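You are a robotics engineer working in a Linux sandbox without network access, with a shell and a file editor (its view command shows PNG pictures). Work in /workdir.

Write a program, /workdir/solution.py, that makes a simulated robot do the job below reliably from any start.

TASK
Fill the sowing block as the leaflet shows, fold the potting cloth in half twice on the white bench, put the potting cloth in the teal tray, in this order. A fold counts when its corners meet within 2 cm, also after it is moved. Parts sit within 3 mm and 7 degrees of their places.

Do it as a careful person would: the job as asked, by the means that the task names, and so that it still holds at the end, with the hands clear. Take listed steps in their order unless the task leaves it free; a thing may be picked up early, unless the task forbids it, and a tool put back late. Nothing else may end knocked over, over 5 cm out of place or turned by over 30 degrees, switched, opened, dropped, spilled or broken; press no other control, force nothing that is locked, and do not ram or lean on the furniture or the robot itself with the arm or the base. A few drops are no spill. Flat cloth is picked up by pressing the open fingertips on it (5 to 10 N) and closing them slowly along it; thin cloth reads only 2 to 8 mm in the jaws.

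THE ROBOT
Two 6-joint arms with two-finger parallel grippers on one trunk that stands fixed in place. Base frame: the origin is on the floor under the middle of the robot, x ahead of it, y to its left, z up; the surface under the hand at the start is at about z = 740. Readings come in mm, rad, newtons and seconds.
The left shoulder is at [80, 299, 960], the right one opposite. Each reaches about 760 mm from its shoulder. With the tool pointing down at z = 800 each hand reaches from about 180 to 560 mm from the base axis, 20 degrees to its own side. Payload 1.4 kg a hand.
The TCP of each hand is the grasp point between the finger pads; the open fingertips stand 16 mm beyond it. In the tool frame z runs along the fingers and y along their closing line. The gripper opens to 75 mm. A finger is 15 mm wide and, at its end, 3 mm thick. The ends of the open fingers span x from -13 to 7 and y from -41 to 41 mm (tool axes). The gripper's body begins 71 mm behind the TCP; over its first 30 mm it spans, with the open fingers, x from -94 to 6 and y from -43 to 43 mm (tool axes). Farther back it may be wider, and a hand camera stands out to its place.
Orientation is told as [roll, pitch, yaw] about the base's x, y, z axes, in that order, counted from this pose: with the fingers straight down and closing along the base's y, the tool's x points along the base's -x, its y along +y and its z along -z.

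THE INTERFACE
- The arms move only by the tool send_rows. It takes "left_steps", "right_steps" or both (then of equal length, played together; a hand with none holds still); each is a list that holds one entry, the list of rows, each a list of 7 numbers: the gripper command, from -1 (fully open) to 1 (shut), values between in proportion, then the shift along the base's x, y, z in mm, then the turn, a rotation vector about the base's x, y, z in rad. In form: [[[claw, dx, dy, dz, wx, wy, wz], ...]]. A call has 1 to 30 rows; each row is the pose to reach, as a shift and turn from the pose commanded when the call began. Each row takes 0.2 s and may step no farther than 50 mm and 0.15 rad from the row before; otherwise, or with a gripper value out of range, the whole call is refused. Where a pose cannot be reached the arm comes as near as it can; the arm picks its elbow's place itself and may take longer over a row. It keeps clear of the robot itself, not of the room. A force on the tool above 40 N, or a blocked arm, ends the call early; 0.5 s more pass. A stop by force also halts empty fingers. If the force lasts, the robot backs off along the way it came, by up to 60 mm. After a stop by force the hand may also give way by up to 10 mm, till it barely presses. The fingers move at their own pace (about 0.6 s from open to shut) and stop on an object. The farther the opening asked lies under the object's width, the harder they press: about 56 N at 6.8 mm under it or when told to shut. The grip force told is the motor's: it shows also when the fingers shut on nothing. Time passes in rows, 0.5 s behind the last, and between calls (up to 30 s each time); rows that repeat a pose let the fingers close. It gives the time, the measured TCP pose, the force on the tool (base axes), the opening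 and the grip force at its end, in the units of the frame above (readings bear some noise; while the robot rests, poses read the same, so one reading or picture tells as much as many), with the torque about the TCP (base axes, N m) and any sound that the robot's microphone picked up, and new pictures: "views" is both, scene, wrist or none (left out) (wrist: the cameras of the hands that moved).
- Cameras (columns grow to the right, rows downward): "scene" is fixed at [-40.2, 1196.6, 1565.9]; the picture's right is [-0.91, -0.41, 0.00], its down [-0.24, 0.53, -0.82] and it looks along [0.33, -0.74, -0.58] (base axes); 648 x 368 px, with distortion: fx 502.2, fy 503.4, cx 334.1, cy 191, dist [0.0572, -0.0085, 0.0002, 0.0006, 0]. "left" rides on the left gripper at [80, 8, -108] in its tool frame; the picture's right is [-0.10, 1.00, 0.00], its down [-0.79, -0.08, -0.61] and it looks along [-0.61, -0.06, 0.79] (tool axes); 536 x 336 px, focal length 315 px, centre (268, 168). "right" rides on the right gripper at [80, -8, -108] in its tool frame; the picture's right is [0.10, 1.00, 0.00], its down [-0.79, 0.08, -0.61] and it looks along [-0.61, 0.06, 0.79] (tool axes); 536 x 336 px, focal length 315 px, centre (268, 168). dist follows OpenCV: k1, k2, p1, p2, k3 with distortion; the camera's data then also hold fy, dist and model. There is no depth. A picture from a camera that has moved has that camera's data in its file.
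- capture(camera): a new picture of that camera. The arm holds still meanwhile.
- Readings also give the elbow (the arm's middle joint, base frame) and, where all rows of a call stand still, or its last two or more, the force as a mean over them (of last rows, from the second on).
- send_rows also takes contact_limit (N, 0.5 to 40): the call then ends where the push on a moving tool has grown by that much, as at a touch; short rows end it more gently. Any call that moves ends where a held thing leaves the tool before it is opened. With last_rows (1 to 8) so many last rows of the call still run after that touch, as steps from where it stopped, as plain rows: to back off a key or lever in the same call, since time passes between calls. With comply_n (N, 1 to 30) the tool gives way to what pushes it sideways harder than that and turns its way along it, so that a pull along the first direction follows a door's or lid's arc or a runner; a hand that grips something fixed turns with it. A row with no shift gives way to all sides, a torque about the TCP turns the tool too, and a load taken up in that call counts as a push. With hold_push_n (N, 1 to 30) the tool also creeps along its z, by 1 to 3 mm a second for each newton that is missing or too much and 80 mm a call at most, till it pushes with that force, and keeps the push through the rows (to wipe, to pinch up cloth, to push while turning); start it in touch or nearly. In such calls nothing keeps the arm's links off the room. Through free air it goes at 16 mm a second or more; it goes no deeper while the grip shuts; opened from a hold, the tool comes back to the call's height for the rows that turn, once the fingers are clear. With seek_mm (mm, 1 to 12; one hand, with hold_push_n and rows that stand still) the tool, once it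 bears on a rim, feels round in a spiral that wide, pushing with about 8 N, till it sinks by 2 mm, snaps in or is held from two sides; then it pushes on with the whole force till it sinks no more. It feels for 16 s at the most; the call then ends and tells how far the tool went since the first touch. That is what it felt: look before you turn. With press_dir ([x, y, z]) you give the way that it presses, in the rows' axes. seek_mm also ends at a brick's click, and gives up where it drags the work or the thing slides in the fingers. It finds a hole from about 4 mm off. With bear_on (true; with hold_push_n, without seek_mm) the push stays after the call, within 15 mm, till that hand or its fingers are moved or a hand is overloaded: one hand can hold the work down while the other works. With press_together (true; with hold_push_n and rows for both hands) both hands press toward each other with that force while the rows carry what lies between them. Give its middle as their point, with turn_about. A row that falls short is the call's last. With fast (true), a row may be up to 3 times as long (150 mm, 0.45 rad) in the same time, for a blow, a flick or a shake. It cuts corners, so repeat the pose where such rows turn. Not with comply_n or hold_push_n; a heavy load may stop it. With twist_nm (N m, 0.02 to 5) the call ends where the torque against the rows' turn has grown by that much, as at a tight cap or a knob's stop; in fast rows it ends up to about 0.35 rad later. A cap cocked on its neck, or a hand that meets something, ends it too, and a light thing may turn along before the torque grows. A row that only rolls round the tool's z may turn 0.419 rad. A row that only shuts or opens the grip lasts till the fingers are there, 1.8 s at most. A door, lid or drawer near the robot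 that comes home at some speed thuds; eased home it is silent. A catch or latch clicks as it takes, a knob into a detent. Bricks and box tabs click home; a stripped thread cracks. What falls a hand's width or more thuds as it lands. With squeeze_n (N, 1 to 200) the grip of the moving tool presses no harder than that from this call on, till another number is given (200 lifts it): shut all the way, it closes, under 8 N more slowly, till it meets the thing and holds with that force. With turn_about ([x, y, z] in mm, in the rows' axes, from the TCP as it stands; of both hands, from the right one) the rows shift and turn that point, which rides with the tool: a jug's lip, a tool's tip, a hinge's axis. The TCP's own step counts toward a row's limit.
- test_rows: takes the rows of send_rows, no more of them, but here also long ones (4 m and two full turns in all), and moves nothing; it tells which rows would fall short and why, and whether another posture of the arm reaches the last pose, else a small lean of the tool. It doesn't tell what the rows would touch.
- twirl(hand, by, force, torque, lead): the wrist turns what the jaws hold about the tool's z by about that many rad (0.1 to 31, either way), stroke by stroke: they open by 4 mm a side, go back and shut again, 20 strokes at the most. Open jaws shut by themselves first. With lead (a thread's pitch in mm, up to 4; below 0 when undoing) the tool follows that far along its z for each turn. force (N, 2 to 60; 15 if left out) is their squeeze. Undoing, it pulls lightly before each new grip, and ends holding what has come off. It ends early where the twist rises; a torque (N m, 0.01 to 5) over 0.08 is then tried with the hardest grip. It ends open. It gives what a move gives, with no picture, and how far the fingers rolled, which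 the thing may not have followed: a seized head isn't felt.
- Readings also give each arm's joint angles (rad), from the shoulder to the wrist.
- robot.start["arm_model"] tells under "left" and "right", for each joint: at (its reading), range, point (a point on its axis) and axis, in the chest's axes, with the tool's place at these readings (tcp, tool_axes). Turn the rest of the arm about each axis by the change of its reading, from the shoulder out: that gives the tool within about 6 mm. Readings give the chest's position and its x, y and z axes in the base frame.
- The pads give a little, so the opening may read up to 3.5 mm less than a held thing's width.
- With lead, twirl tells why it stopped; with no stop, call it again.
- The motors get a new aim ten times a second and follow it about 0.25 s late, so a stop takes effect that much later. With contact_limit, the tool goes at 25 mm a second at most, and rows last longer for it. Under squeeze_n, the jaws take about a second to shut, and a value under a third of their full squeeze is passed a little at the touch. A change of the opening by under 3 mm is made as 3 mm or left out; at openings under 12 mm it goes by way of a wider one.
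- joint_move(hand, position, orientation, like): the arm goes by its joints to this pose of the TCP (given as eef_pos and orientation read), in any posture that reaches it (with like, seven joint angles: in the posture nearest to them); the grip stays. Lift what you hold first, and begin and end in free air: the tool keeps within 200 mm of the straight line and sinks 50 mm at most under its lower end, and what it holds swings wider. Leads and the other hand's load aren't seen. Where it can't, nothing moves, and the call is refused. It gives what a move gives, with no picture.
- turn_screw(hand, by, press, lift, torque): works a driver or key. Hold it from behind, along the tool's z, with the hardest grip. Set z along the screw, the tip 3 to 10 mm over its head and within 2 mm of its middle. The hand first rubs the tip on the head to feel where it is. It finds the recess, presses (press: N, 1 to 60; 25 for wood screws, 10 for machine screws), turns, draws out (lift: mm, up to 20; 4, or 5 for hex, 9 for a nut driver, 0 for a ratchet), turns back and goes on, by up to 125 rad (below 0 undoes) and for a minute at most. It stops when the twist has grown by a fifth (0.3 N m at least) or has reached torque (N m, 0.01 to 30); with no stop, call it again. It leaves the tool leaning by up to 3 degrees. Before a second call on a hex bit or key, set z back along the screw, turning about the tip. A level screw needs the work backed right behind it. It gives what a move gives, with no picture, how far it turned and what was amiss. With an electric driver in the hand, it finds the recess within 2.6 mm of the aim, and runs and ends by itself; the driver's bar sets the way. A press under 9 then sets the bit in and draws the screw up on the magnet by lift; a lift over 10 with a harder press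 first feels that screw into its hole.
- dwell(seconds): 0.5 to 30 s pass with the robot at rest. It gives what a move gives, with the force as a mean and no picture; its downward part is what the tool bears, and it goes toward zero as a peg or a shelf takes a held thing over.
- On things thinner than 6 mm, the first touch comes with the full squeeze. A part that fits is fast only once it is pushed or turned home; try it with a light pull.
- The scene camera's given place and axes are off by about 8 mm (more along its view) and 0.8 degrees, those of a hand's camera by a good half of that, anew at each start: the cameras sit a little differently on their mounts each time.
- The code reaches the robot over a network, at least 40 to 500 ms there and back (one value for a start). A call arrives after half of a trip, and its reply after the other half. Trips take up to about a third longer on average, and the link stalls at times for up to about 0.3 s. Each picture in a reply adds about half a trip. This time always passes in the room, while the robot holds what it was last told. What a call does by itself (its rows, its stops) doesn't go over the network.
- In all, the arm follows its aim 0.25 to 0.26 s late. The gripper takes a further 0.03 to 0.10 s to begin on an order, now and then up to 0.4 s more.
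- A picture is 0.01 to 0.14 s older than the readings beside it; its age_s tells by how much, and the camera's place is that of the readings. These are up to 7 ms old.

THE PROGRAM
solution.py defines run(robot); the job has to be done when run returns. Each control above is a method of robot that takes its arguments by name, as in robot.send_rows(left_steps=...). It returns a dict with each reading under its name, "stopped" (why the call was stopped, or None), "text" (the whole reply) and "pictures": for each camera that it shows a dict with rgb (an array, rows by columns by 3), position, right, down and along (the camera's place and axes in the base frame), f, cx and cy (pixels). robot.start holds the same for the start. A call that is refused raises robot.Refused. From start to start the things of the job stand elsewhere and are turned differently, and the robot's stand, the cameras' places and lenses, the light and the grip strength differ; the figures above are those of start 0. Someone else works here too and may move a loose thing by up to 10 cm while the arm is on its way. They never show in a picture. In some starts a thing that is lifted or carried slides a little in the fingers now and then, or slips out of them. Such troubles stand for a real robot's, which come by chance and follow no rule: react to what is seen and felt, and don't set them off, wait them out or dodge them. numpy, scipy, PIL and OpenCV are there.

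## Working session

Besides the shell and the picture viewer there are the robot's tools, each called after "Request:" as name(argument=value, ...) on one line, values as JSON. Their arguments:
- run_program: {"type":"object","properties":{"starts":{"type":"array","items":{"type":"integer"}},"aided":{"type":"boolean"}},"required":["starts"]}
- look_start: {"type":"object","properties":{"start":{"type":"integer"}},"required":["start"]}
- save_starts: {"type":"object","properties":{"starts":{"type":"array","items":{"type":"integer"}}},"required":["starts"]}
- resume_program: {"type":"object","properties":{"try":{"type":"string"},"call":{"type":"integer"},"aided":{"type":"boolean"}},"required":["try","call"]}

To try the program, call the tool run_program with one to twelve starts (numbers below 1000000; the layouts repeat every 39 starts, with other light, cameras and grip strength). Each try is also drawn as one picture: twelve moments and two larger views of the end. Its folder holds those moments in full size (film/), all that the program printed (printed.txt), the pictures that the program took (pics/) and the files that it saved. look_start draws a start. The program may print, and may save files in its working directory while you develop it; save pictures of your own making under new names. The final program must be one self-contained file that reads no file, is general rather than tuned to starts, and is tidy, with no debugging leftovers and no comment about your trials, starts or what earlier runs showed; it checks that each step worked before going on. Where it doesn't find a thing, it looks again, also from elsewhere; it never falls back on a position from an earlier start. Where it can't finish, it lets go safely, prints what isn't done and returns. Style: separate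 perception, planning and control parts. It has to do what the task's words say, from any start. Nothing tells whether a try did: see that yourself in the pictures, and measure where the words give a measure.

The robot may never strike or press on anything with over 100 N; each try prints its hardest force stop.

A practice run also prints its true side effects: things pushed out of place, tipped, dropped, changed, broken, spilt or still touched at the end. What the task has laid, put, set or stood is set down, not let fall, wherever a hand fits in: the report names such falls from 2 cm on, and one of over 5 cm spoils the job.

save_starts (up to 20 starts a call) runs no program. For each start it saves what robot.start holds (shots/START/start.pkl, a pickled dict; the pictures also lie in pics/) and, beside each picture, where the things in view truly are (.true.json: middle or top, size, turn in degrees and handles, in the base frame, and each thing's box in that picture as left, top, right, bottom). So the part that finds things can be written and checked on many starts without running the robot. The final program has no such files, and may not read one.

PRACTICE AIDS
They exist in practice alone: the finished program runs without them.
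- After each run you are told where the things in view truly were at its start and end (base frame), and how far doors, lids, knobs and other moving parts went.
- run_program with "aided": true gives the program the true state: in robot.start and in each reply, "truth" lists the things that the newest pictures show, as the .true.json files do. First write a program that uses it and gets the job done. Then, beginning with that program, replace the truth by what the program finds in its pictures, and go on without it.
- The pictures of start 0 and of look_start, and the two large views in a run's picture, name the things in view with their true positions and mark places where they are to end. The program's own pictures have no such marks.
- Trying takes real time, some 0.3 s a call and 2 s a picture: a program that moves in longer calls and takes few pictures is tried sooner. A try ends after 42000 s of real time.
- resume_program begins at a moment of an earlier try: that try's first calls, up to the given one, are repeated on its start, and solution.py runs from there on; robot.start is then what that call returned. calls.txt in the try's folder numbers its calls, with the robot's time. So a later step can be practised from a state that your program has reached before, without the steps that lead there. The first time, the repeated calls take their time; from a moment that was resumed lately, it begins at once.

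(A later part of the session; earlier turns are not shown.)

```bash
cd /workdir; cat src/46_folds.py
```

```text
# ======================================================================================================
# Planning: work on the cloth
# ======================================================================================================

def border_of(low, high, count=7):
    """Points around a level rectangle."""
    points = grid_of(np.linspace(low[0], high[0], count), np.linspace(low[1], high[1], count), [0])
    return points[(np.isin(points[:, 0], (low[0], high[0]))) | np.isin(points[:, 1], (low[1], high[1]))]


class Site:
    """The bench's front edge and the things around the cloth: the filled block, the tray, the leaflet and what stands at the back."""

    def __init__(self, edge, block, tray):
        self.edge, self.tray = edge, tray
        foot = [max(block[0, 3] + 80, edge + 415), block[1, 3] - 325, BENCH]
        leaning = pose_of(foot, about(1, 20 * DEG)) @ pose_of([100, 400, 100])
        self.boxes = {"block": (block, np.r_[Block.HALF, 72]), "tray": (tray, np.r_[Tray.OUTER.half, Tray.RIM - BENCH]),
                      "leaflet": (leaning, np.array([100, 400, 200])), "back": (pose_of([edge + 640, 0, BENCH]), np.array([100, 900, 150]))}

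    def room(self, points, names=None):
        distances = [box_distance(apply(np.linalg.inv(pose), points), half)
                     for name, (pose, half) in self.boxes.items() if names is None or name in names]
        return np.minimum.reduce(distances)

    def hand_room(self, points):
        """A hand may also reach into the tray."""
        inside = (Tray.INNER - np.abs(apply(np.linalg.inv(self.tray), points)[..., :2])).min(-1)
        return np.minimum(self.room(points, ("block", "leaflet", "back")), np.maximum(self.room(points, ("tray",)), inside))

    def roomy_place(self, near, radius):
        """A place close to a given one where a round thing has room, or nearly."""
        shifts = grid_of(np.arange(-100, 101, 10), np.arange(-150, 151, 10), [0])
        places = shifts + [*near[:2], BENCH]
        lack = radius - np.minimum(self.room(places), places[:, 0] - self.edge + 70)
        return places[np.hypot(5 * np.maximum(lack, 0), np.linalg.norm(shifts, axis=1)).argmin(), :2]

    def strains(self, rig, tools, gap):
        """How far tool poses go past the comfortable limits of an arm and its surroundings; 2 is too far."""
        kinematics, joints = rig.kinematics, rig.joints_for(tools, 1)
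        miss = np.linalg.norm(rig.tool(joints)[..., :3, 3] - tools[..., :3, 3], axis=-1)
        past = np.maximum(kinematics.LIMITS[:, 0] + [0.05, 0.05, 0.2, 0.05, 0.05, 0.07] - joints, joints - kinematics.LIMITS[:, 1] + 0.06)
        balls = Hand.balls(gap)
        balls = np.r_[balls[:-3:3], balls[-3:]]
        centres = apply(tools, balls[:, :3])
        room = np.minimum(self.hand_room(centres), np.where(balls[:, 2] < -10, centres[..., 2] - BENCH + 6, np.inf)) - balls[:, 3]
        others = np.stack([(miss - 4) / 3, (14 - body_clearance(kinematics, joints, Hand.OPEN)) / 4, (12 - room.min(-1)) / 4], -1)
        return np.maximum(np.concatenate([past / [0.02, 0.02, 0.08, 0.025, 0.02, 0.025], others], -1), 0), joints


def best_values(rate, seeds, steps):
    """Least squares over stacked trials; rate gives strains and dislikes. Returns values and their worst strain."""
    def misses(trials):
        return np.concatenate([part.reshape(len(trials), -1) for part in rate(trials)], 1)

    def slopes(values):
        table = misses(values + np.r_[np.zeros((1, len(steps))), np.diag(steps * 0.02)])
        return (table[1:] - table[0]).T / (steps * 0.02)

    fits = [least_squares(lambda values: misses(values[None])[0], seed, slopes, x_scale=steps, max_nfev=40, ftol=1e-3) for seed in seeds]
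    values = min(fits, key=lambda fit: fit.cost).x
    return values, rate(values[None])[0].max()


def leaving(tool):
    """The way out of the laid cloth: back along the fingers, then up."""
    back = tool @ pose_of([0, 0, -35])
    return np.stack([back, shifted(back, 85 * UP)], -3)


def finger_tools(frames, offsets, lean, tilt, facing):
    """Tool poses that close along the x of level frames, with one fingertip at their origin and the grasp point so far ahead of it.

    lean points the fingers along x, tilt points them along y times facing.
    """
    leaning = frames[..., :3, :3] @ about(1, -lean)
    tips = frames[..., :3, 3] + leaning[..., 0] * np.asarray(offsets)[..., None]
    return Hand.on_tips(tips, leaning @ about(2, facing * np.pi / 2) @ about(1, np.pi - tilt))


def stacked(parts):
    """The parts of a rating side by side, one row for each trial, counting only what is above zero."""
    return np.concatenate([np.maximum(part, 0).reshape(len(part), -1) for part in parts], 1)


class Pat:
    """A hand presses the packet's corners flat in the tray, since the pinch leaves the top one curled up.

    The values of a plan are the hand's yaw, tilt and lean.
    """

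    GAP, FORCE, INSET = 6.0, 10.0, (11, 8)

    def __init__(self, site, rig, packet):
        border = apply(np.linalg.inv(packet.frame), packet.points)
        self.site, self.rig, self.spot = site, rig, apply(packet.frame, [*(border[[4, 5], [0, 1]] - self.INSET), 9])

    def tools(self, values):
        """Above the spot, near it and on it."""
        axes = about(2, values[..., 0]) @ about(0, values[..., 2]) @ about(1, np.pi - values[..., 1])
        return Hand.on_tips(self.spot + np.outer([110, 45, 0], UP), np.repeat(axes[..., None, :, :], 3, -3))

    def plan(self):
        """Finds the most upright hand that the arm can bring there; gives its worst strain."""
        def rate(values):
            return stacked([self.site.strains(self.rig, self.tools(values), self.GAP)[0]]), (values - liked) / leeway

        liked, leeway = np.r_[heading(self.spot - self.rig.kinematics.base), 0, 0], np.array([60, 30, 25]) * DEG
        self.values, strain = best_values(rate, liked + leeway * np.array([[0, 0.7, 0], [1, 0.5, 0], [-1, 0.5, 0]]), leeway)
        return strain


class Drape:
    """The first fold: both hands pinch up a ridge across the cloth, lift it till the halves hang, and lay these down trailing.

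    The ridge's frame has y along the ridge and x toward the trailing halves. The values of a plan are the place and
    yaw of that frame at the end and, for both hands, the tilt along the ridge at the pinch and afterwards, and the
    lean toward the trailing cloth when lifted, at touchdown and at the end.
    """

    GAP, FORCE, OFFSETS = 44.0, 12.0, (126, -134)
    # Share of the way to the laying frame, x in it, height, step apart, share of the second tilt and of the three leans.
    STATIONS = np.array([[0, 0, 110, 40, 0, 0, 0, 0], [0, 0, 45, 0, 0, 0, 0, 0], [0, 0, 0, 0, 0, 0, 0, 0], [0, 0, 192, 0, 0.2, 1, 0, 0],
                         [1, 213, 192, 0, 1, 0, 1, 0], [1, 213, 157, 0, 1, 0, 1, 0], [1, 203, 127, 0, 1, 0, 0.9, 0.1],
                         [1, 153, 122, 0, 1, 0, 0.7, 0.3], [1, 20, 22, 0, 1, 0, 0, 1], [1, 0, 8, 0, 1, 0, 0, 1]])

    def __init__(self, site, rigs, cloth):
        self.site, self.rigs, self.ridge = site, rigs, place_of(cloth.frame @ pose_of([-1, 0, 0]))

    def between(self, first, counts):
        """So many stations on each leg from the given station on."""
        legs = zip(self.STATIONS[first:], self.STATIONS[first + 1:], counts)
        return np.concatenate([np.linspace(start, end, count + 1)[1:] for start, end, count in legs])

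    def frames(self, values, stations):
        share = stations[:, 0]
        end = values[..., None, :3] + about(2, values[..., 2])[..., None, :, 0] * (stations[:, 1] / np.maximum(share, 1e-9))[:, None]
        frames = frame_at(self.ridge + (end - self.ridge) * share[:, None], self.ridge[2] + wrap(end[..., 2] - self.ridge[2]) * share)
        return shifted(frames, stations[:, 2:3] * UP)

    def tools(self, values, stations):
        frames, courses = self.frames(values, stations), []
        for hand, offset in enumerate(self.OFFSETS):
            tilts, leans = values[..., 3 + hand:7:2], values[..., 7 + hand::2]
            tilt = tilts[..., :1] + (tilts[..., 1:] - tilts[..., :1]) * stations[:, 4]
            spots = frames @ pose_of(np.outer(offset + np.sign(offset) * stations[:, 3], [0, 1, 0]))
            courses.append(finger_tools(spots, 0.0, leans @ stations[:, 5:8].T, tilt, -np.sign(offset)))
        return courses

    def strains(self, values):
        stations = np.r_[self.STATIONS[:1], self.between(0, (1, 1, 2, 5, 1, 1, 1, 2, 1))]
        parts, balls = [], []
        for rig, tools in zip(self.rigs, self.tools(values, stations)):
            strains, joints = self.site.strains(rig, np.concatenate([tools, leaving(tools[:, -1])], 1), self.GAP)
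            parts.append(strains)
            balls.append(arm_balls(rig.kinematics, joints))
        frames, (length, width) = self.frames(values, stations), Cloth.OPEN.half
        hanging = apply(frames[:, 4:10], grid_of([0], np.linspace(-width, width, 7), [14 - length]))
        swept = apply(frames[:, -1], border_of([-10, -width], [self.STATIONS[4, 1] + 15, width], 9))
        laid = apply(frames[:, -1], border_of([-10, -width], [length - 10, width], 2))
        return stacked([*parts, (18 - room_between(*balls)) / 4, (25 - self.site.room(hanging, ("block", "leaflet"))) / 10,
                        (6 - self.site.room(swept)) / 12, (self.site.edge + 4 - laid[..., 0]) / 8])

    def plan(self):
        """Finds the values nearest to the liked ones that the arms can carry out; gives their worst strain.

        The folded cloth should come to lie where there is room to turn it.
        """
        def rate(values):
            lack = np.linalg.norm(Cloth.STRIP.half) + 12 - self.site.room(values[:, 1:2] * [0, 1, 0] + [liked[0] + 100, -20, BENCH], ("block", "tray"))
            return self.strains(values), np.c_[(values - liked) / leeway, (values[:, 5:7] - values[:, 3:5]) / (3 * DEG), np.maximum(lack, 0) / 15]

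        liked = np.r_[max(self.site.edge + 30, 320), -60, np.array([0, 12, 12, 12, 12, 0, 0, 0, 0, 20, 20]) * DEG]
        leeway = np.r_[20, 70, np.array([6, 6, 6, 8, 8, 10, 10, 10, 10, 8, 8]) * DEG]
        self.values, strain = best_values(rate, liked + leeway * np.array([[0], [0.7], [-0.7]]), leeway)
        return strain

    @property
    def strip(self):
        """The frame of the folded cloth."""
        return frame_at(self.values, self.values[2]) @ pose_of([Cloth.STRIP.half[0] - 12, 0, 0])


@dataclass
class Pinch:
    """How a hand takes the strip's end. Its inner finger stands still on the cloth while the outer one closes on it.

    outer is where that finger starts, counted from the hem, and drop how much lower it runs; inset is counted from
    the strip's side, and slack is how far the hand then gives way toward the other.
    """

    facing: int
    gap: float
    outer: float
    drop: float
    inset: float
    slack: float
    tilt: float

    @property
    def inner(self):
        return self.outer + self.gap


class Flip:
    """The second fold: both hands take the strip's near end, draw it up and lay it over onto the far end.

    The left hand has the open corner, the right one grips beside the first fold. Their outer fingers start on the
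    bench and push the hems ahead of them, so that both layers buckle into the jaws. After the laying these fingers
    stroke the pinched end out and press it down.

    The frames of the two ends lie at their open corners, with x away from the robot. The values of a plan are the
    near frame's place and yaw, the x in it where the end hangs, and for both hands the turn, lean and tilt at the
    pinch, in the hang and at the end.
    """

    PINCHES = (Pinch(-1, 47, -5.8, 1.3, 17, 0, 22 * DEG), Pinch(1, 44, -5, 0, 23, 6, 12 * DEG))
    FORCE, CREEP, OVERSHOOT, ASIDE, OPENING = 15.0, 4.0, 10.5, 1.5, 30.0
    ABOVE, NEAR, ON, SHUT, RAISED, RISING, HANGING, OVER, DOWN, LAID, OPENED, STROKED, PRESSED, CLEAR = range(14)

    def __init__(self, site, rigs, strip):
        self.site, self.rigs, self.far = site, rigs, None
        border = apply(np.linalg.inv(strip.frame), strip.points)
        self.near = strip.frame @ pose_of([border[4, 0], border[5, 1], 0], about(2, -90 * DEG))
        self.to_strip = np.linalg.inv(self.near) @ strip.frame
        sides = -self.PINCHES[0].inset, border[10, 0] - border[4, 0] + self.PINCHES[1].inset
        self.stations = [self.stations_of(*hand) for hand in zip(self.PINCHES, border[5, 1] - border[[5, 9], 1], sides)]

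    def stations_of(self, pinch, hem, y):
        """Rows of frame (near, hang, far), the inner fingertip's x, y and z in it, gap, stage and share of the stage's lean."""
        x, gap, inside, length = hem + pinch.inner, pinch.gap, y + pinch.slack, Cloth.STRIP.half[1]
        crease, radius, stroked = self.OVERSHOOT - length, length - 12 - x, self.OPENING + self.OVERSHOOT - 11 - hem
        return np.array([
            [0, x, y - 25 * pinch.facing, 110, gap, 0, 1], [0, x, y, 45, gap, 0, 1], [0, x, y, 2, gap, 0, 1], [0, x + self.CREEP, y, 2, 0, 0, 1],
            [0, x + self.CREEP - 8, inside, 18, 0, 0.15, 1], [0.5, x / 2, inside, 95 - x / 2, 0, 0.6, 1], [1, 0, inside, 170 - x, 0, 1, 1],
            [2, crease + 0.25 * radius, inside, 0.97 * radius, 0, 1.35, 1], [2, crease + 0.8 * radius, inside, 0.58 * radius, 0, 1.7, 1],
            [2, self.OVERSHOOT - x, inside, 8, 0, 2, 1], [2, self.OVERSHOOT - x + 10, inside, 12, self.OPENING, 2, 0.2],
            *([2, stroked, inside, z, self.OPENING, 2, 0.2] for z in (12, 6, 90))])

    def ends(self, values):
        """The near frame and the far one. Till it is seen, the far end is expected where the hanging strip drags it."""
        near = frame_at(values, values[..., 2])
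        return near, near @ pose_of((values[..., 3:4] + 221) * [1, 0, 0]) if self.far is None else np.broadcast_to(self.far, near.shape)

    def tools(self, values, hand, stations=None):
        pinch, stations = self.PINCHES[hand], self.stations[hand] if stations is None else stations
        (near, far), (which, _, _, _, gap, stage, share) = self.ends(values), stations.T
        hang = near[..., None, :, :] @ pose_of((values[..., 3:4] * which)[..., None] * [1, 0, 0])
        frames = np.where(which[:, None, None] < 2, hang, (far @ pose_of([0, self.ASIDE, 0]))[..., None, :, :])
        weights = np.maximum(1 - np.abs(stage[:, None] - np.arange(3)), 0)
        turn, lean, tilt = np.moveaxis(weights @ values[..., 4 + 9 * hand:13 + 9 * hand].reshape(values.shape[:-1] + (3, 3)), -1, 0)
        lean = lean * share + weights[:, 0] * np.arctan(pinch.drop / np.maximum(gap, 12))
        return finger_tools(frames @ pose_of(stations[:, 1:4], about(2, turn)), -gap / 2, lean, tilt, pinch.facing)

    def closing(self, hand, gaps):
        """The planned tool poses on the cloth at these gaps."""
        start, end = self.stations[hand][[self.ON, self.SHUT]]
        return self.tools(self.values, hand, end + np.outer(np.asarray(gaps) / self.PINCHES[hand].gap, start - end))

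    def strains(self, values):
        tools = [self.tools(values, hand) for hand in (0, 1)]
        parts, joints = zip(*(self.site.strains(rig, course, self.OPENING) for rig, course in zip(self.rigs, tools)))
        arms = room_between(*(arm_balls(rig.kinematics, way) for rig, way in zip(self.rigs, joints)))
        balls = Hand.balls(20)[:-1]
        hands = room_between(*((apply(course[:, 1:], balls[:, :3]), balls[:, 3]) for course in tools))
        crease = apply(self.ends(values)[1], grid_of([-2 * Cloth.PACKET.half[0]], [0, -2 * Cloth.PACKET.half[1]], [0]))
        return stacked([*parts, (12 - arms) / 4, (14 - hands) / 2, (self.site.edge + 12 - crease[..., 0]) / 8])

    def solve(self, liked, leeway, free, strains):
        """Finds the free values nearest to the liked ones that the arms can carry out; gives their worst strain."""
        def filled(chosen):
            values = np.tile(liked, (len(chosen), 1))
            values[:, free] = chosen
            return values

        def rate(chosen):
            values = filled(chosen)
            return strains(values), np.c_[(values - liked) / leeway, (values[:, [12, 21]] - values[:, [6, 15]]) / (5 * DEG)]

        chosen, strain = best_values(rate, [liked[free]], leeway[free])
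        self.values = filled(chosen[None])[0]
        return strain

    def preferences(self, place):
        """The liked values with the near frame at a place, their leeway, and which of them may vary anywhere."""
        angles = [[0, lean * DEG, pinch.tilt] for pinch in self.PINCHES for lean in (0, -5, -30)]
        leeway = np.r_[25, 60, 10 * DEG, 25, np.tile([3, 3, 6, 10, 15, 6, 6, 6, 6], 2) * DEG]
        return np.r_[place, -45, np.ravel(angles)], leeway, np.setdiff1d(np.arange(3, 22), [5, 14])

    def plan(self):
        """For the strip as it lies."""
        return self.solve(*self.preferences(place_of(self.near)), self.strains)

    def plan_end(self, far):
        """Anew from the hang on, for a far end that has been seen."""
        self.far = far
        return self.solve(self.values, self.preferences(np.zeros(3))[1], np.r_[10:13, 19:22], self.strains)

    def best_place(self):
        """The strip's place and yaw where the flip works best."""
        def strains(values):
            border = apply(self.ends(values)[0] @ self.to_strip, border_of(-Cloth.STRIP.half, Cloth.STRIP.half, 9))
            return stacked([self.strains(values), (15 - self.site.room(border)) / 12, (self.site.edge + 40 - border[..., 0]) / 10])

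        liked, leeway, free = self.preferences([360, -20, 0])
        self.solve(liked, leeway, np.r_[:3, free], strains)
        return place_of(self.ends(self.values)[0] @ self.to_strip)

    @property
    def packet(self):
        """The frame of the folded cloth."""
        return self.ends(self.values)[1] @ pose_of([*-Cloth.PACKET.half, 0])


class Slide:
    """One hand presses its open fingertips on the cloth and takes it along an arc over the bench.

    The spot is chosen so that a plain pull there gives the wanted turn, since a twist makes the layers slip. The
    values of a plan are the cloth's place and yaw at the end, the spot and the hand's yaw in the cloth's frame,
    and the hand's tilt at the start and at the end.
    """

    def __init__(self, site, rig, cloth, low, high):
        self.site, self.rig, self.start, self.half = site, rig, place_of(cloth.frame), cloth.outline.half
        self.low, self.high = np.array(low), np.array(high)

    def frames(self, values, shares):
        turn = wrap(values[..., 2:3] - self.start[2])
        chord = ((values[..., :2] - self.start[:2]) @ [1, 1j])[..., None]
        part = chord * np.exp(0.5j * turn * (shares - 1)) * shares * np.sinc(shares * turn / 2 / np.pi) / np.sinc(turn / 2 / np.pi)
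        return frame_at(self.start[:2] + np.stack([part.real, part.imag], -1), self.start[2] + turn * shares)

    def tools(self, values, shares):
        hands = self.frames(values, shares) @ pose_of(values[..., None, 3:6] * [1, 1, 0], about(2, values[..., 5:6]))
        tilt = values[..., 6:7] + (values[..., 7:8] - values[..., 6:7]) * shares
        return Hand.on_tips(hands[..., :3, 3], hands[..., :3, :3] @ about(1, np.pi - tilt))

    def strains(self, values):
        shares = np.linspace(0, 1, 6)
        tools = self.tools(values, shares)
        arm = self.site.strains(self.rig, np.concatenate([tools, shifted(tools[:, [0, -1]], 110 * UP)], 1), Hand.OPEN)[0]
        tips = values[:, None, 3:5] + about(2, values[:, 5])[:, None, :2, 1] * [[39], [-39]]
        border = apply(self.frames(values, shares), border_of(-self.half, self.half, 9))
        room, ahead = self.site.room(border), border[..., 0] - self.site.edge
        return stacked([arm, (self.low - tips) / 4, (tips - self.high) / 4, (np.minimum(room[:, :1], 10) - room) / 8,
                        (np.minimum(ahead[:, :1], 0) - ahead) / 25])

    def dislikes(self, values):
        """The twist that the fingertips must add to the pull, and how far they are from the cloth's leading side."""
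        turn, radius = wrap(values[:, 2] - self.start[2]), 0.54 * np.linalg.norm(self.half)
        way = (values[:, :2] - self.start[:2]) @ [1, 1j] * np.exp(-1j * (self.start[2] + turn / 2)) / np.sinc(turn / 2 / np.pi)
        effort = np.hypot(np.abs(way), turn * radius) + 5
        pull = np.conj(values[:, 3:5] @ [1, 1j]) * way
        return np.c_[(turn * radius**2 - pull.imag) / effort / 25, (0.8 * self.half.min() * np.abs(way) - pull.real) / effort / 70]

    def plan(self, goal, leeway):
        """The plan that comes nearest to the goal's place and yaw; gives its cost and its worst strain."""
        def rate(values):
            return self.strains(values), np.c_[(values[:, :3] - goal) / leeway, self.dislikes(values), values[:, 6:] / (35 * DEG)]

        turn = wrap(goal[2] - self.start[2])
        facing = heading((goal[:2] + self.start[:2]) / 2 - self.rig.kinematics.base[:2]) - self.start[2] - turn / 2
        seeds = [np.r_[goal, 0, 0, facing + swing, 0.2, 0.2] for swing in (0, -0.8, 0.8)]
        self.values, strain = best_values(rate, seeds, np.r_[leeway, 30, 30, 0.3, 0.2, 0.2])
        return sum((part**2).sum() for part in rate(self.values[None])), strain


def best_slide(site, rigs, cloth, goal, leeway):
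    """The better arm's slide toward the goal, with the fingertips on all layers and off the springy folds."""
    half = cloth.outline.half
    low, high = 30 - half, half - 30
    if cloth.outline is not Cloth.OPEN:
        low[0] += 15
    if cloth.outline is Cloth.PACKET:
        low[1] += 15
    slides = [Slide(site, rig, cloth, low, high) for rig in rigs]
    ratings = [slide.plan(goal, leeway) for slide in slides]
    best = ratings.index(min(ratings))
    return slides[best], ratings[best][1]


class Haul:
    """A hand grips the packet across its last fold, raises that edge and trails the rest over the tray's rim.

    The upper finger comes down on the front of the round fold, since behind its crest it would roll up the top layer.
    The values of a plan are the packet's place and yaw at the start, how far aside and how turned it ends in the
    tray, and the hand's tilt along the fold and its lean toward the trailing cloth, each at the grip and at the end.
    """

    GAP, OPENING, LEAN, THINNEST = 42.0, 22.0, 40 * DEG, 1.0
    ABOVE, NEAR, ON, SHUT, RAISED, OVER, ACROSS, DOWN, LAID = range(9)
    # Frame (the fold at the start, the packet at the end), the lower fingertip's x and z in it, gap and share of the second angles.
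    STATIONS = np.array([[0, -45, 110, GAP, 0], [0, -40, 35, GAP, 0], [0, -26.5, -1, GAP, 0], [0, 11, -1, 0, 0], [0, -9, 65, 0, 0.1],
                         [1, 76, 65, 0, 0.5], [1, -30, 65, 0, 0.9], [1, -68, 30, 0, 1], [1, -72, 12, 0, 1]])

    def __init__(self, site, rig, packet, deeper=0.0):
        self.site, self.rig, self.start = site, rig, place_of(packet.frame)
        self.fold = pose_of([apply(np.linalg.inv(packet.frame), packet.points[12])[0] + deeper, 0, 0])
        self.middle = frame_at(site.tray[:2, 3], (heading(site.tray[:3, 0]) - np.pi / 4) % (np.pi / 2) + np.pi / 4)

    def ends(self, values):
        """The packet's frames at the start and in the tray."""
        return frame_at(values, values[..., 2]), self.middle @ pose_of(values[..., 3:4] * [0, 1, 0], about(2, values[..., 4]))

    def tools(self, values):
        (start, end), (which, x, z, gap, share) = self.ends(values), self.STATIONS.T
        frames = np.where(which[:, None, None] < 1, (start @ self.fold)[..., None, :, :], end[..., None, :, :])
        tilt, lean = (values[..., k:k + 1] + (values[..., k + 1:k + 2] - values[..., k:k + 1]) * share for k in (5, 7))
        return finger_tools(frames @ pose_of(np.c_[x, 0 * x, z]), gap / 2, lean, tilt, -1)

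    def bends(self, values):
        """How far the packet turns on its way to the tray, how far that way runs across it, and its length."""
        start, end = self.ends(values)
        turn, way = wrap(values[:, 2] - heading(end[:, :3, 0])), (start @ self.fold)[:, :3, 3] - apply(end, [self.STATIONS[self.OVER, 1], 0, 0])
        return turn, wrap(heading(way) - values[:, 2] + turn / 2), np.linalg.norm(way, axis=1)

    def strains(self, values):
        tools, (turn, across, length) = self.tools(values), self.bends(values)
        carrying = np.concatenate([tools[:, self.SHUT:], leaving(tools[:, -1])], 1)
        corners = apply(np.linalg.inv(self.site.tray) @ self.ends(values)[1], border_of(-Cloth.PACKET.half, Cloth.PACKET.half, 2))
        return stacked([self.site.strains(self.rig, tools[:, :self.SHUT], self.GAP)[0],
                        self.site.strains(self.rig, carrying, self.OPENING)[0], (np.abs(corners[..., :2]) - Tray.INNER + 8) / 3,
                        (np.abs(turn) - 22 * DEG) / (8 * DEG), (np.abs(across) - 16 * DEG) / (8 * DEG), (length - 170) / 40])

    def solve(self, free, more):
        """Finds the free values nearest to the liked ones, heeding more strains; gives the worst strain."""
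        def rate(chosen):
            values = np.tile(liked, (len(chosen), 1))
            values[:, free] = chosen
            bends = np.transpose(self.bends(values)) - [0, 0, 90]
            dislikes = np.c_[(values - liked) / leeway, (values[:, 6] - values[:, 5]) / (15 * DEG), bends / [15 * DEG, 8 * DEG, 25]]
            return stacked([self.strains(values), *more(values)]), dislikes

        liked, leeway = np.r_[self.start, 0, 0, 0, 0, self.LEAN, 28 * DEG], np.r_[150, 500, 5, 6, np.array([6, 25, 25, 3, 10]) * DEG]
        seed = np.r_[place_of(self.middle @ pose_of([255, 0, 0])), liked[3:]]
        self.values = liked.copy()
        seeds = seed, seed + leeway * [0, 0, 0, 0, 0, 1, 1, 0, -1]
        self.values[free], strain = best_values(rate, [seed[free] for seed in seeds], np.r_[30, 30, 0.2, leeway[3:]][free])
        return strain

    def plan(self):
        """For the packet as it lies."""
        return self.solve(np.arange(3, 9), lambda values: [])

    def best_place(self):
        """The packet's place and yaw where the haul works best."""
        def more(values):
            border = apply(self.ends(values)[0], border_of(-Cloth.PACKET.half, Cloth.PACKET.half))
            return (30 - self.site.room(border)) / 12, (self.site.edge + 25 - border[..., 0]) / 10

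        self.solve(np.arange(9), more)
        return self.values[:3]
```

```bash
cd /workdir; cat src/76_watch.py src/28_seecloth.py src/64_press.py; cd dev; cat st.sh; python3 t88.py 095 2>&1 | cut -c1-1500
```

```text
class Watch:
    """Keeps track of the cloth, the tray and the bench's front edge with the right camera."""

    AREA = grid_of(np.arange(190, 760, 30), np.arange(-620, 200, 30), [BENCH])

    def __init__(self, workplace):
        self.workplace, self.body, self.arm = workplace, workplace.body, workplace.right
        self.edge, self.tray = TRUNK_HALF[0], None

    @property
    def site(self):
        return Site(self.edge, self.workplace.block, self.tray.frame @ pose_of((BENCH - Cloth.TOP) * UP))

    def chart(self, views, height=Cloth.TOP + 1):
        block = apply(self.workplace.block, Block.hull())
        return Chart([(view, self.workplace.usable(view) * view.free_of([block, *view.other])) for view in views], height)

    def look_over(self, points, count, taken=()):
        workplace, arm = self.workplace, self.arm
        workplace.park(workplace.left)
        postures = workplace.lookouts[arm].covering(points, 0.0, count, [view.joints for view in taken], steep=1.0)
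        return [workplace.look_from(arm, joints) for joints in shortest_tour(arm.joints, postures)]

    def search(self, name, find, points, views, needed):
        """Look till enough of an outline is seen: around where it was last, or else all over the bench."""
        for _ in range(4):
            views += self.look_over(points, 3, views)
            trace = find(views)
            say('  search',name,trace and (place_of(trace.frame)/[1,1,DEG],trace.seen,round(trace.misfit,1)))  # DEV
            if trace is not None and trace.seen >= needed:
                return trace
            points = self.AREA if trace is None else trace.points
        if trace is None or trace.seen < 0.5:
            raise Failure(f"the {name} was not found")
        return trace

    def find_tray(self, views=()):
        def find(views):
            chart = self.chart(views, Tray.RIM)
            return chart.find(chart.teal, Tray.OUTER, self.edge)

        self.tray = self.search("teal tray", find, self.AREA if self.tray is None else self.tray.points, list(views), 0.7)

    def find_cloth(self, *guesses):
        """The cloth, which is expected as one of these pairs of an outline and a frame."""
        def find(views):
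            chart = self.chart(views)
            traces = [chart.find(chart.cloth, outline, self.edge, None if outline is Cloth.OPEN else heading(frame[:3, 0]))
                      for outline, frame in guesses]
            return min(filter(None, traces), key=lambda trace: trace.misfit, default=None)

        outline, frame = guesses[0]
        cloth = self.search("potting cloth", find, apply(frame, outline.points * 1.15), [], 0.85)
        if cloth.misfit > 8:
            raise Failure("the cloth lies crumpled")
        return cloth

    def survey(self):
        """Find the edge and the tray; gives the open cloth."""
        views = self.look_over(self.AREA, 4)
        views += self.look_over(self.AREA[(self.AREA[:, 0] < 380) & (self.AREA[:, 1] > -400)], 2, views)
        self.edge = self.chart(views).front_edge()
        self.find_tray(views)
        chart = self.chart(views)
        cloth = chart.find(chart.cloth, Cloth.OPEN, self.edge)
        return self.find_cloth((Cloth.OPEN, frame_at([450, 0], 0) if cloth is None else cloth.frame))

    def in_tray(self, cloth):
        self.find_tray()
        return (np.abs(apply(np.linalg.inv(self.tray.frame), cloth.points)[:, :2]) < Tray.INNER + 12).all()

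    def far_end(self, frame):
        """The frame at the open corner of the strip's far end, which is expected near this one, seen past the holding hands."""
        chart = self.chart([self.body.look(arm) for arm in self.body.arms])
        end = chart.fit(chart.cloth, Cloth.END, frame @ pose_of([*-Cloth.END.half, 0]))
        say('  far end',np.round(end.offsets))  # DEV
        if np.isnan(end.offsets[:10].reshape(2, 5)).sum(1).max() > 3:
            return frame
        hem, side = np.nan_to_num(end.offsets[[[3, 4], [5, 6]]]).mean(1)
        return end.frame @ pose_of([*Cloth.END.half + [hem, side], 0])

    def unmoved(self, arms, cloth):
        """Whether the hovering hands' cameras show the cloth where it was traced. Raised folds hide what is behind them."""
        normals, height = cloth.outline.normals @ cloth.frame[:3, :3].T, cloth.outline.height
        verdicts = []
        for view in map(self.body.look, arms):
            chart, rays = self.chart([view]), cloth.points - view.camera[:3, 3]
            hidden = np.maximum((rays * normals).sum(1, keepdims=True), 0) * height / -rays[:, 2:]
            inside, outside = cloth.points - (9 + height / 3) * normals, cloth.points + (12 + hidden) * normals
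            wrong = np.r_[chart.at(chart.bare, inside) > 0.5, chart.at(chart.cloth, outside) > 0.8]
            verdicts.extend(wrong[chart.at(chart.seen, np.r_[inside, outside]) > 0.99])
        say('  unmoved',sum(verdicts),len(verdicts))  # DEV
        return sum(verdicts) < max(3, 0.15 * len(verdicts))


# ======================================================================================================
# Perception: the bench from above, the cloth and the tray
# ======================================================================================================

class Chart:
    """Pictures laid onto a level plane: how much each spot looks like cloth, like the tray and like the bare bench.

    sights are pairs of a view and a mask of its usable pixels. Close and steep rays count most.
    """

    CELL = 2.0
    SPOTS = grid_of(np.arange(120, 860, CELL), np.arange(-720, 360, CELL)).reshape(370, 540, 2)

    def __init__(self, sights, height):
        spots = np.dstack([self.SPOTS, np.full(self.SPOTS.shape[:2], height)])
        total, weight = 0.0, 1e-12
        for view, usable in sights:
            pixels, rays = view.project(spots), view.camera[:3, 3] - spots
            share = (sample(usable, pixels) > 0.99) * (300 / np.linalg.norm(rays, axis=2))**6 * unit(rays)[..., 2]**12
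            colours = np.dstack([soft(view.red, 0.05, 0.38), soft(-view.red, 0.1, 0.4),
                                 soft(np.hypot(view.red, view.blue), 0.16, 0.08) * soft(view.light, 0.2, 0.35)])
            total, weight = total + share[..., None] * sample(colours, pixels), weight + share
        self.cloth, self.teal, self.bare = cv2.split((total / weight[..., None]).astype(np.float32))
        self.seen = (weight > 1e-7).astype(np.float32)

    def at(self, layer, points):
        return sample(layer, ((points[..., :2] - self.SPOTS[0, 0]) / self.CELL)[..., ::-1])

    def largest(self, mask):
        """The places of the mask's largest patch."""
        count, labels, stats, _ = cv2.connectedComponentsWithStats(cv2.morphologyEx(mask.astype(np.uint8), cv2.MORPH_OPEN, np.ones((3, 3))))
        return self.SPOTS[labels == 1 + stats[1:, cv2.CC_STAT_AREA].argmax()] if count > 1 else np.zeros((0, 2))

    def borders(self, layer, points, normals, reach=30):
        """How far out along its normal from each point the layer ends; not a number where that is not seen."""
        steps = np.arange(-reach, reach) + 0.5
        across = np.cross(normals, UP)[:, None, None] * np.array([-4, 0, 4])[:, None, None]
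        lines = points[:, None, None] + normals[:, None, None] * steps[:, None] + across
        values, seen = self.at(layer, lines).mean(1), self.at(self.seen, lines).min(1) > 0.99
        first = ((values < 0.5) | ~seen).argmax(1)
        near = np.abs(np.arange(len(steps)) + 0.5 - first[:, None]) < 4
        offsets = first - 4 + (values * near).sum(1) - reach
        return np.where((first >= 4) & (seen | ~near).all(1), offsets, np.nan)

    def fit(self, layer, outline, frame):
        """Move a level frame till the outline lies on the layer's border."""
        slopes = np.c_[outline.normals[:, :2], np.cross(outline.points, outline.normals)[:, 2] / 100]
        for reach in (50, 40, 30):
            offsets = self.borders(layer, apply(frame, outline.points), outline.normals @ frame[:3, :3].T, reach)
            known = ~np.isnan(offsets)
            step = least_squares(lambda step: np.r_[slopes[known] @ step - offsets[known], step / 20], np.zeros(3), loss="soft_l1", f_scale=2).x
            frame = frame @ pose_of([*step[:2], 0], about(2, step[2] / 100))
        return Trace(outline, frame, offsets - slopes @ step)

    def find(self, layer, outline, edge, yaw=None):
        """The outline fitted to the layer's largest patch on the bench, turned about as given or else as fits best."""
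        places = self.largest((layer > 0.7) & (self.SPOTS[..., 0] > edge))
        if len(places) * self.CELL**2 < 6000:
            return None
        middle, _, angle = cv2.minAreaRect(places.astype(np.float32))
        yaws = angle * DEG + np.arange(4) * np.pi / 2
        if yaw is not None:
            yaws = [yaws[np.abs(wrap(yaws - yaw)).argmin()]]
        return min((self.fit(layer, outline, frame_at(middle, turn)) for turn in yaws), key=lambda trace: trace.misfit)

    def front_edge(self):
        """The x of the bench's front edge, as far as the robot's trunk leaves it in sight."""
        band = np.abs(self.SPOTS[0, :, 1] + 150) < 350
        bare, seen = (layer[:, band].sum(1) for layer in (self.bare, self.seen * (1 - self.teal)))
        gain = np.cumsum(0.35 * seen - bare)[self.SPOTS[:, 0, 0] < 400]
        return max(self.SPOTS[gain.argmax(), 0, 0], TRUNK_HALF[0])


@dataclass
class Trace:
    """An outline where it was seen, with how far the border lies outside each of its stations."""

    outline: Outline
    frame: np.ndarray
    offsets: np.ndarray

    @property
    def seen(self):
        return np.mean(~np.isnan(self.offsets))

    @property
    def misfit(self):
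        return np.mean(np.minimum(np.nan_to_num(np.abs(self.offsets), nan=10), 20))

    @property
    def points(self):
        return apply(self.frame, self.outline.points + self.outline.normals * np.nan_to_num(self.offsets)[:, None])


class Press:
    """Fingertips that bear on cloth with a set force, from tool poses on it."""

    NARROW, SQUEEZE, JAMMED = 18.0, 7.0, 6.3

    def __init__(self, body, tools, force):
        self.body, self.force = body, force
        self.joints = {arm: arm.rig.joints_for(tool) for arm, tool in tools.items()}
        self.bear(force, rest=2)

    @classmethod
    def onto(cls, body, tools, force):
        """Come straight down to the tool poses first."""
        above = {arm: shifted(tool, 10 * UP) for arm, tool in tools.items()}
        body.follow_all({arm: [tool] for arm, tool in above.items()}, 10, rest=1)
        for arm, tool in above.items():
            body.settle(arm, tool, Hand.TIP * UP, 1.0, 4)
        body.follow_all({arm: [tool] for arm, tool in tools.items()}, 6, touching=True)
        return cls(body, tools, force)

    def bear(self, force, gaps=None, rest=0):
        ways = {arm: np.linspace(arm.wanted, joints + arm.bearing(joints, force), 6)[1:] for arm, joints in self.joints.items()}
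        self.body.play(ways, gaps, rest, touching=True)

    def slide(self, arm, tools, gap=None):
        """Take the cloth along through closely spaced tool poses."""
        way = arm.rig.joints_for(tools)
        way += self.joints[arm] - way[0]
        done = self.body.play({arm: way + arm.bearing(way, self.force)}, None if gap is None else {arm: gap}, rest=2, touching=True)
        self.joints[arm] = way[-1] if done else arm.joints
        return done

    def close(self, courses, gaps):
        """Bring the fingers slowly to new gaps; courses give each arm's tool poses for a list of gaps.

        The cloth shifts in the fingers as it buckles, which may end a call; then they go on.
        """
        for _ in range(4):
            count = max(1, int(max(abs(arm.opening - gap) for arm, gap in gaps.items()) / 4))
            ways = {arm: arm.rig.joints_for(courses[arm](np.linspace(arm.opening, gap, count + 1)[1:])) for arm, gap in gaps.items()}
            done = self.body.play({arm: way + arm.bearing(way, self.force) for arm, way in ways.items()}, gaps, 3, True, squeeze_n=200)
            self.joints.update({arm: arm.rig.joints_for(courses[arm]([gap if done else arm.gap]))[0] for arm, gap in gaps.items()})
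            if done:
                break
            self.bear(self.force, {arm: arm.gap for arm in gaps}, rest=1)

    def pinch_up(self):
        """Push up a ridge between the fingers, stop pressing and shut them gently.

        Cloth that is still pinned under a fingertip would jump out of the shutting jaws and throw up a wrinkle.
        """
        standing = {arm: lambda gaps, tool=arm.rig.tool(joints): np.tile(tool, (len(gaps), 1, 1)) for arm, joints in self.joints.items()}
        self.close(standing, dict.fromkeys(self.joints, self.NARROW))
        self.ease()
        for _ in range(3):
            if self.body.play({arm: arm.wanted[None] for arm in self.joints}, dict.fromkeys(self.joints, 0.0), 3, True, squeeze_n=self.SQUEEZE):
                break
        say('  pinch',[a.gap for a in self.joints])  # DEV

    def pinch(self, courses):
        """Shut the fingers on the cloth and stop pressing. Jaws that a crosswise piece of it holds apart let go of that and shut again."""
        self.close(courses, dict.fromkeys(courses, 0.0))
        for _ in range(3):
            jammed = [arm for arm in courses if arm.gap > self.JAMMED]
            say('  pinch',[a.gap for a in courses])  # DEV
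            if not jammed:
                break
            for gap in (24.0, 0.0):
                self.close(courses, dict.fromkeys(jammed, gap))
        self.ease()

    def ease(self):
        """Stop pressing, and stay over the spot where friction has held the fingertips."""
        for arm, joints in self.joints.items():
            tool = arm.rig.tool(joints)
            self.joints[arm] = arm.rig.joints_for(shifted(tool, (apply(arm.pose, Hand.TIP * UP) - apply(tool, Hand.TIP * UP)) * [1, 1, 0]))
        self.bear(0.0)
#!/bin/bash
cd /workdir; python3 dev/sp.py $1 ${2:-fold,tray}; for d in runs/$1_start*; do echo -n "${d##*_start}:" $(grep -E "RESULT S|FAILED|STOP|pinch |\] (haul|flip) |Failure" $d/log.txt | sed -E 's/^\[[0-9]* [0-9]*s\] *//; s/; the commanded.*//; s/RESULT ([SP]) (slid|fold|tray) ([0-9]*) at ([-0-9 ]*)\|.*/\1\3/; s/(haul|flip) (inf|[0-9][0-9]\.|[5-9]\.).*//; s/(haul|flip) ([0-9.inf]*) .*/\1\2/; s/pinch /p/; s/STOP stopped in row [0-9]* \((.).*held thing.*/lost\1/; s/ +/ /g; s/,//g' | cut -c1-70 | tr '\n' ' ' | cut -c1-420) "; "; done; echo
095 41  tilt 27 lean 39 | 4.4:0 2.5:0 2.3:1 2.3:2 22.3:3
095 66  tilt 5 lean 40 | 4.1:0 4.1:0 3.7:3 4.1:5 22.1:5
095 68  tilt 35 lean 39 | 3.3:1 2.0:1 1.9:1 1.9:2 21.9:2
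095 73  tilt 23 lean 39 | 1.9:0 1.9:1 1.9:0 1.9:1 21.9:1
095 74  tilt 26 lean 38 | 4.0:1 4.0:1 3.7:0 4.0:7 22.0:6
095 75  tilt 8 lean 39 | 3.1:0 3.1:0 2.6:1 2.8:3 21.8:2
095 76  tilt 30 lean 40 | 3.6:1 2.5:1 2.2:1 2.2:1 22.3:1
095 77  tilt 16 lean 38 | 2.0:7 1.4:7 1.4:29 1.4:142 22.4:142
095 82  tilt 36 lean 38 | 3.4:1 2.1:1 1.9:0 1.9:1 22.1:2
095 84  tilt 3 lean 39 | 4.2:1 2.8:1 2.7:1 2.7:2 21.6:2
095 85  tilt 13 lean 40 | 4.3:1 3.0:1 2.6:1 2.8:2 21.7:3
095 88  tilt 13 lean 38 | 0.0:1 0.0:1 0.0:1 24.7:2
```

```bash
cd /workdir; for s in 77 88; do echo == $s; grep -nE "drape|slide|flip|haul|pinch|SETBACK|far end|end |STOP|RESULT|unmoved|search" runs/095_start$s/log.txt | cut -c1-200 | tail -60; done; ls runs/095_start77 runs/095_start77/film
```

```text
== 77
223:[439 825s]   search teal tray (array([ 564.85, -408.32,   86.2 ]), np.float64(1.0), np.float64(2.1))
224:[448 840s]   search potting cloth (array([483.42, -28.69,   2.65]), np.float64(1.0), np.float64(1.4))
226:[448 840s] RESULT O start 0 at 483 -29 3 | -171,167 -172,-158 171,-164 172,160
228:[448 840s] drape 0.1 [308, -30, 1, 13, 12, 13, 12, 1, 0, 9, 4, 20, 20]
229:[457 864s]   unmoved 0 29
232:[463 880s]   pinch [2.4, 2.5]
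233:[479 920s]   search potting cloth (array([373.58, -30.59,   3.92]), np.float64(1.0), np.float64(3.6))
235:[480 920s] RESULT S fold 24 at 374 -31 4 | 68,180 80,-142 82,-161 82,160
237:[480 920s] flip inf False
238:[480 920s] slide 1 0.1 [488. -81.  91.] [490. -81.  89. -39. -62.  -0.   0.  24.]
239:[484 934s]   unmoved 0 16
242:[501 971s]   search potting cloth (array([494.13, -75.76,  80.16]), np.float64(1.0), np.float64(3.4))
244:[501 971s] RESULT S slid 24 at 494 -76 80 | 69,180 81,-143 84,-162 83,160
246:[501 971s] flip 0.5 [352, 33, -10, -88, 1, 0, 33, 4, -12, 29, 7, -20, 33, 0, 0, 20, -4, -1, 19, 0, -30, 18]
247:[509 994s]   unmoved 0 33
255:[517 1009s]   pinch [2.7, 5.3]
256:[519 1012s] SHOT pinched 519 321,-3,1 640,-20,1 653,-10,1 386,22,20 top 36 g 2.5 2.1
257:[525 1022s]   far end [ 3. -2. -2. -0.  3. -3. -0.  1.  2.  4. 23. 26. 27. -4. -3.]
258:[525 1022s] end [472.8  35.2   3. ] [  7. -20.  33.  -2. -24.  20.]
260:[530 1030s]   far end [  1.  -0.  -2.  -0.   2.  -3.  -1.  -0.  -0.  nan  nan   0.  -1.  -0. -18.]
261:[530 1030s] end [474.8  37.7   0.1] [  7. -20.  33.  -2. -24.  20.]
265:[546 1064s]   search potting cloth (array([423.33, -39.81,  -9.92]), np.float64(0.95), np.float64(5.0))
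267:[547 1064s] RESULT P fold 144 at 423 -40 -10 | -39,-12 46,71 63,83 71,81
269:[556 1081s]   search teal tray (array([ 563.88, -408.37,   86.9 ]), np.float64(1.0), np.float64(3.2))
270:[556 1081s] haul 12.9 [423, -40, -10, 38, 0, -39, 51, 46, 55]
271:[556 1081s] slide 1 0.1 [ 577. -136.   87.] [ 578. -136.   87.    1.  -28.  -72.   -1.   25.]
272:[560 1093s]   unmoved 0 17
275:[577 1129s]   search potting cloth (array([ 568.31, -141.52,   86.38]), np.float64(0.95), np.float64(4.6))
277:[577 1129s] RESULT P slid 137 at 568 -142 86 | -28,-7 51,73 68,85 75,82
279:[586 1145s]   search teal tray (array([ 563.28, -409.69,  -93.33]), np.float64(1.0), np.float64(3.2))
280:[586 1145s] haul 0.8 [568, -142, 86, 4, -1, 16, 20, 38, 16]
281:[590 1154s]   unmoved 1 20
286:[607 1192s]   search potting cloth (array([ 542.11, -397.09,   95.62]), np.float64(1.0), np.float64(4.3))
288:[607 1192s] RESULT P tray 43 at 542 -397 96 | 90,55 49,64 68,77 81,77
290:[616 1207s]   search teal tray (array([ 566.21, -411.5 ,   86.92]), np.float64(0.6), np.float64(5.0))
291:[625 1222s]   search teal tray (array([ 566.54, -411.46,  -93.15]), np.float64(0.6), np.float64(5.0))
292:[634 1238s]   search teal tray (array([ 566.24, -412.72,  -92.88]), np.float64(0.6), np.float64(5.1))
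293:[643 1254s]   search teal tray (array([ 566.29, -412.41,  -93.01]), np.float64(0.6), np.float64(5.1))
== 88
247:[480 969s]   search teal tray (array([ 593.91, -420.14,   95.62]), np.float64(1.0), np.float64(2.8))
248:[489 986s]   search potting cloth (array([581.49, -87.9 ,   2.61]), np.float64(0.9), np.float64(2.2))
250:[489 986s] RESULT O start 0 at 581 -88 3 | -174,165 -172,-158 171,-161 166,159
252:[489 986s] drape 10.6 [318, -52, 1, 41, 16, 38, 16, 12, 13, 2, 3, 20, 20]
253:[489 986s] slide 1 0.0 [468. -40.   0.] [ 468.  -28.    0. -105.   53.   69.    6.   -2.]
254:[493 998s]   unmoved 0 8
258:[510 1033s]   search potting cloth (array([472.73, -34.57,   0.09]), np.float64(0.95), np.float64(2.2))
260:[510 1033s] RESULT O slid 0 at 473 -35 0 | -171,166 -172,-158 171,-164 171,156
262:[510 1033s] drape 0.1 [309, -32, 2, 13, 12, 13, 12, 0, 0, 9, 4, 20, 20]
263:[518 1057s]   unmoved 0 38
267:[525 1073s]   pinch [2.7, 2.7]
268:[541 1114s]   search potting cloth (array([381.47, -37.72,   1.2 ]), np.float64(1.0), np.float64(2.4))
270:[542 1114s] RESULT S fold 8 at 381 -38 1 | 83,170 79,-154 82,-159 81,163
272:[542 1114s] flip inf False
273:[542 1114s] slide 1 1.2 [505. -91.  94.] [513. -88.  90. -39. -34.  -0.   5.  19.]
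274:[546 1129s]   unmoved 0 21
276:[562 1164s]   search potting cloth (array([510.31, -86.72,  81.07]), np.float64(1.0), np.float64(2.4))
278:[562 1164s] RESULT S slid 8 at 510 -87 81 | 83,168 79,-155 82,-160 81,161
280:[562 1164s] flip 0.5 [357, 20, -9, -91, 1, 0, 34, 5, -13, 30, 8, -20, 33, -1, 0, 21, -5, -3, 20, 0, -30, 18]
281:[570 1188s]   unmoved 0 36
289:[578 1204s]   pinch [5.3, 8.7]
290:[580 1210s]   pinch [5.3, 11.4]
291:[582 1216s]   pinch [5.3, 12.2]
292:[586 1225s] SHOT pinched 586 394,11,21 669,-35,1 666,-18,1 391,1,54 top 54 g 3.8 12.2
293:[592 1235s]   far end [ 1.  1. -2. -1.  0. -3. -1. -1. -0. -0. -5. -5. -3. -1. 22.]
294:[592 1235s] end [477.8  23.   -0.1] [  8. -20.  34.  -1. -29.  20.]
296:[597 1243s]   far end [  1.  -1.  -1.   1.  -0.  -2.   0.   1.  nan  nan  -1.  -0.   2.   5. -16.]
297:[597 1243s] end [476.9  29.1   0.9] [  8. -20.  34.  -1. -28.  20.]
301:[613 1281s]   search potting cloth (array([411.74, -54.53,   4.55]), np.float64(1.0), np.float64(4.0))
303:[614 1281s] RESULT P fold 35 at 412 -55 5 | 62,92 77,62 74,78 75,81
305:[624 1301s]   search teal tray (array([ 592.4, -424.7,   95.5]), np.float64(1.0), np.float64(4.0))
306:[624 1301s] haul 8.7 [412, -55, 5, 25, 0, -32, 53, 38, 2]
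307:[624 1301s] slide 1 0.1 [ 567. -156.   95.] [ 564. -157.   95.  -23.   -4.  -20.    0.   20.]
308:[628 1312s]   unmoved 0 27
310:[645 1350s]   search potting cloth (array([ 557.02, -163.84,   91.44]), np.float64(1.0), np.float64(4.5))
312:[645 1350s] RESULT P slid 37 at 557 -164 91 | 61,96 79,64 76,81 78,84
314:[654 1367s]   search teal tray (array([ 593.15, -425.68,   95.36]), np.float64(1.0), np.float64(3.4))
315:[654 1367s] haul 1.1 [557, -164, 91, 4, 0, 13, 32, 38, 14]
316:[658 1377s]   unmoved 1 21
319:[662 1386s] SETBACK the fold is not in the fingers
321:[677 1414s]   search potting cloth (array([ 556.27, -155.41,   92.92]), np.float64(1.0), np.float64(3.7))
322:[686 1432s]   search teal tray (array([ 592.5 , -426.06,  -85.09]), np.float64(1.0), np.float64(2.7))
323:[686 1432s] haul 0.7 [556, -155, 93, 3, -1, 13, 32, 41, 15]
324:[690 1442s]   unmoved 1 19
329:[707 1483s]   search potting cloth (array([ 605.76, -433.55,   80.96]), np.float64(1.0), np.float64(4.5))
331:[707 1483s] RESULT P tray 33 at 606 -434 81 | 70,96 76,66 70,83 90,83
333:[716 1498s]   search teal tray (array([ 590.51, -424.79,   94.86]), np.float64(0.75), np.float64(4.3))
334:[720 1505s]   unmoved 0 25
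runs/095_start77:
cal.pkl
calls.txt
film
film.png
log.pkl
log.txt
m0080_part.jpg
m0084_part.jpg
m0090_held.jpg
m0094_block.jpg
m0094_held.jpg
m0098_block.jpg
m0098_held.jpg
m0105_part.jpg
m0110_part.jpg
m0114_part.jpg
m0119_held.jpg
m0123_block.jpg
m0123_held.jpg
m0127_block.jpg
m0127_held.jpg
m0134_part.jpg
m0139_part.jpg
m0143_part.jpg
m0148_held.jpg
m0152_block.jpg
m0152_held.jpg
m0156_block.jpg
m0156_held.jpg
m0166_part.jpg
m0171_part.jpg
m0175_part.jpg
m0180_held.jpg
m0184_block.jpg
m0184_held.jpg
m0188_block.jpg
m0188_held.jpg
m0195_part.jpg
m0200_part.jpg
m0204_part.jpg
m0209_held.jpg
m0213_block.jpg
m0213_held.jpg
m0217_block.jpg
m0217_held.jpg
m0226_part.jpg
m0231_part.jpg
m0235_part.jpg
m0241_held.jpg
m0245_block.jpg
m0245_held.jpg
m0249_block.jpg
m0249_held.jpg
m0256_part.jpg
m0261_part.jpg
m0265_part.jpg
m0270_held.jpg
m0274_block.jpg
m0274_held.jpg
m0278_block.jpg
m0278_held.jpg
m0288_part.jpg
m0293_part.jpg
m0297_part.jpg
m0302_held.jpg
m0306_block.jpg
m0306_held.jpg
m0309_block.jpg
m0309_held.jpg
m0315_part.jpg
m0320_part.jpg
m0324_part.jpg
m0329_held.jpg
m0333_block.jpg
m0333_held.jpg
m0336_block.jpg
m0336_held.jpg
m0345_part.jpg
m0350_part.jpg
m0354_part.jpg
m0359_held.jpg
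m0363_block.jpg
m0363_held.jpg
m0367_block.jpg
m0367_held.jpg
m0378_part.jpg
m0382_block.jpg
m0385_block.jpg
pics
printed.txt
solution.py

runs/095_start77/film:
00_0s.png
01_40s.png
02_86s.png
03_148s.png
04_218s.png
05_336s.png
06_466s.png
07_718s.png
08_840s.png
09_971s.png
10_1183s.png
11_1261s.png
```

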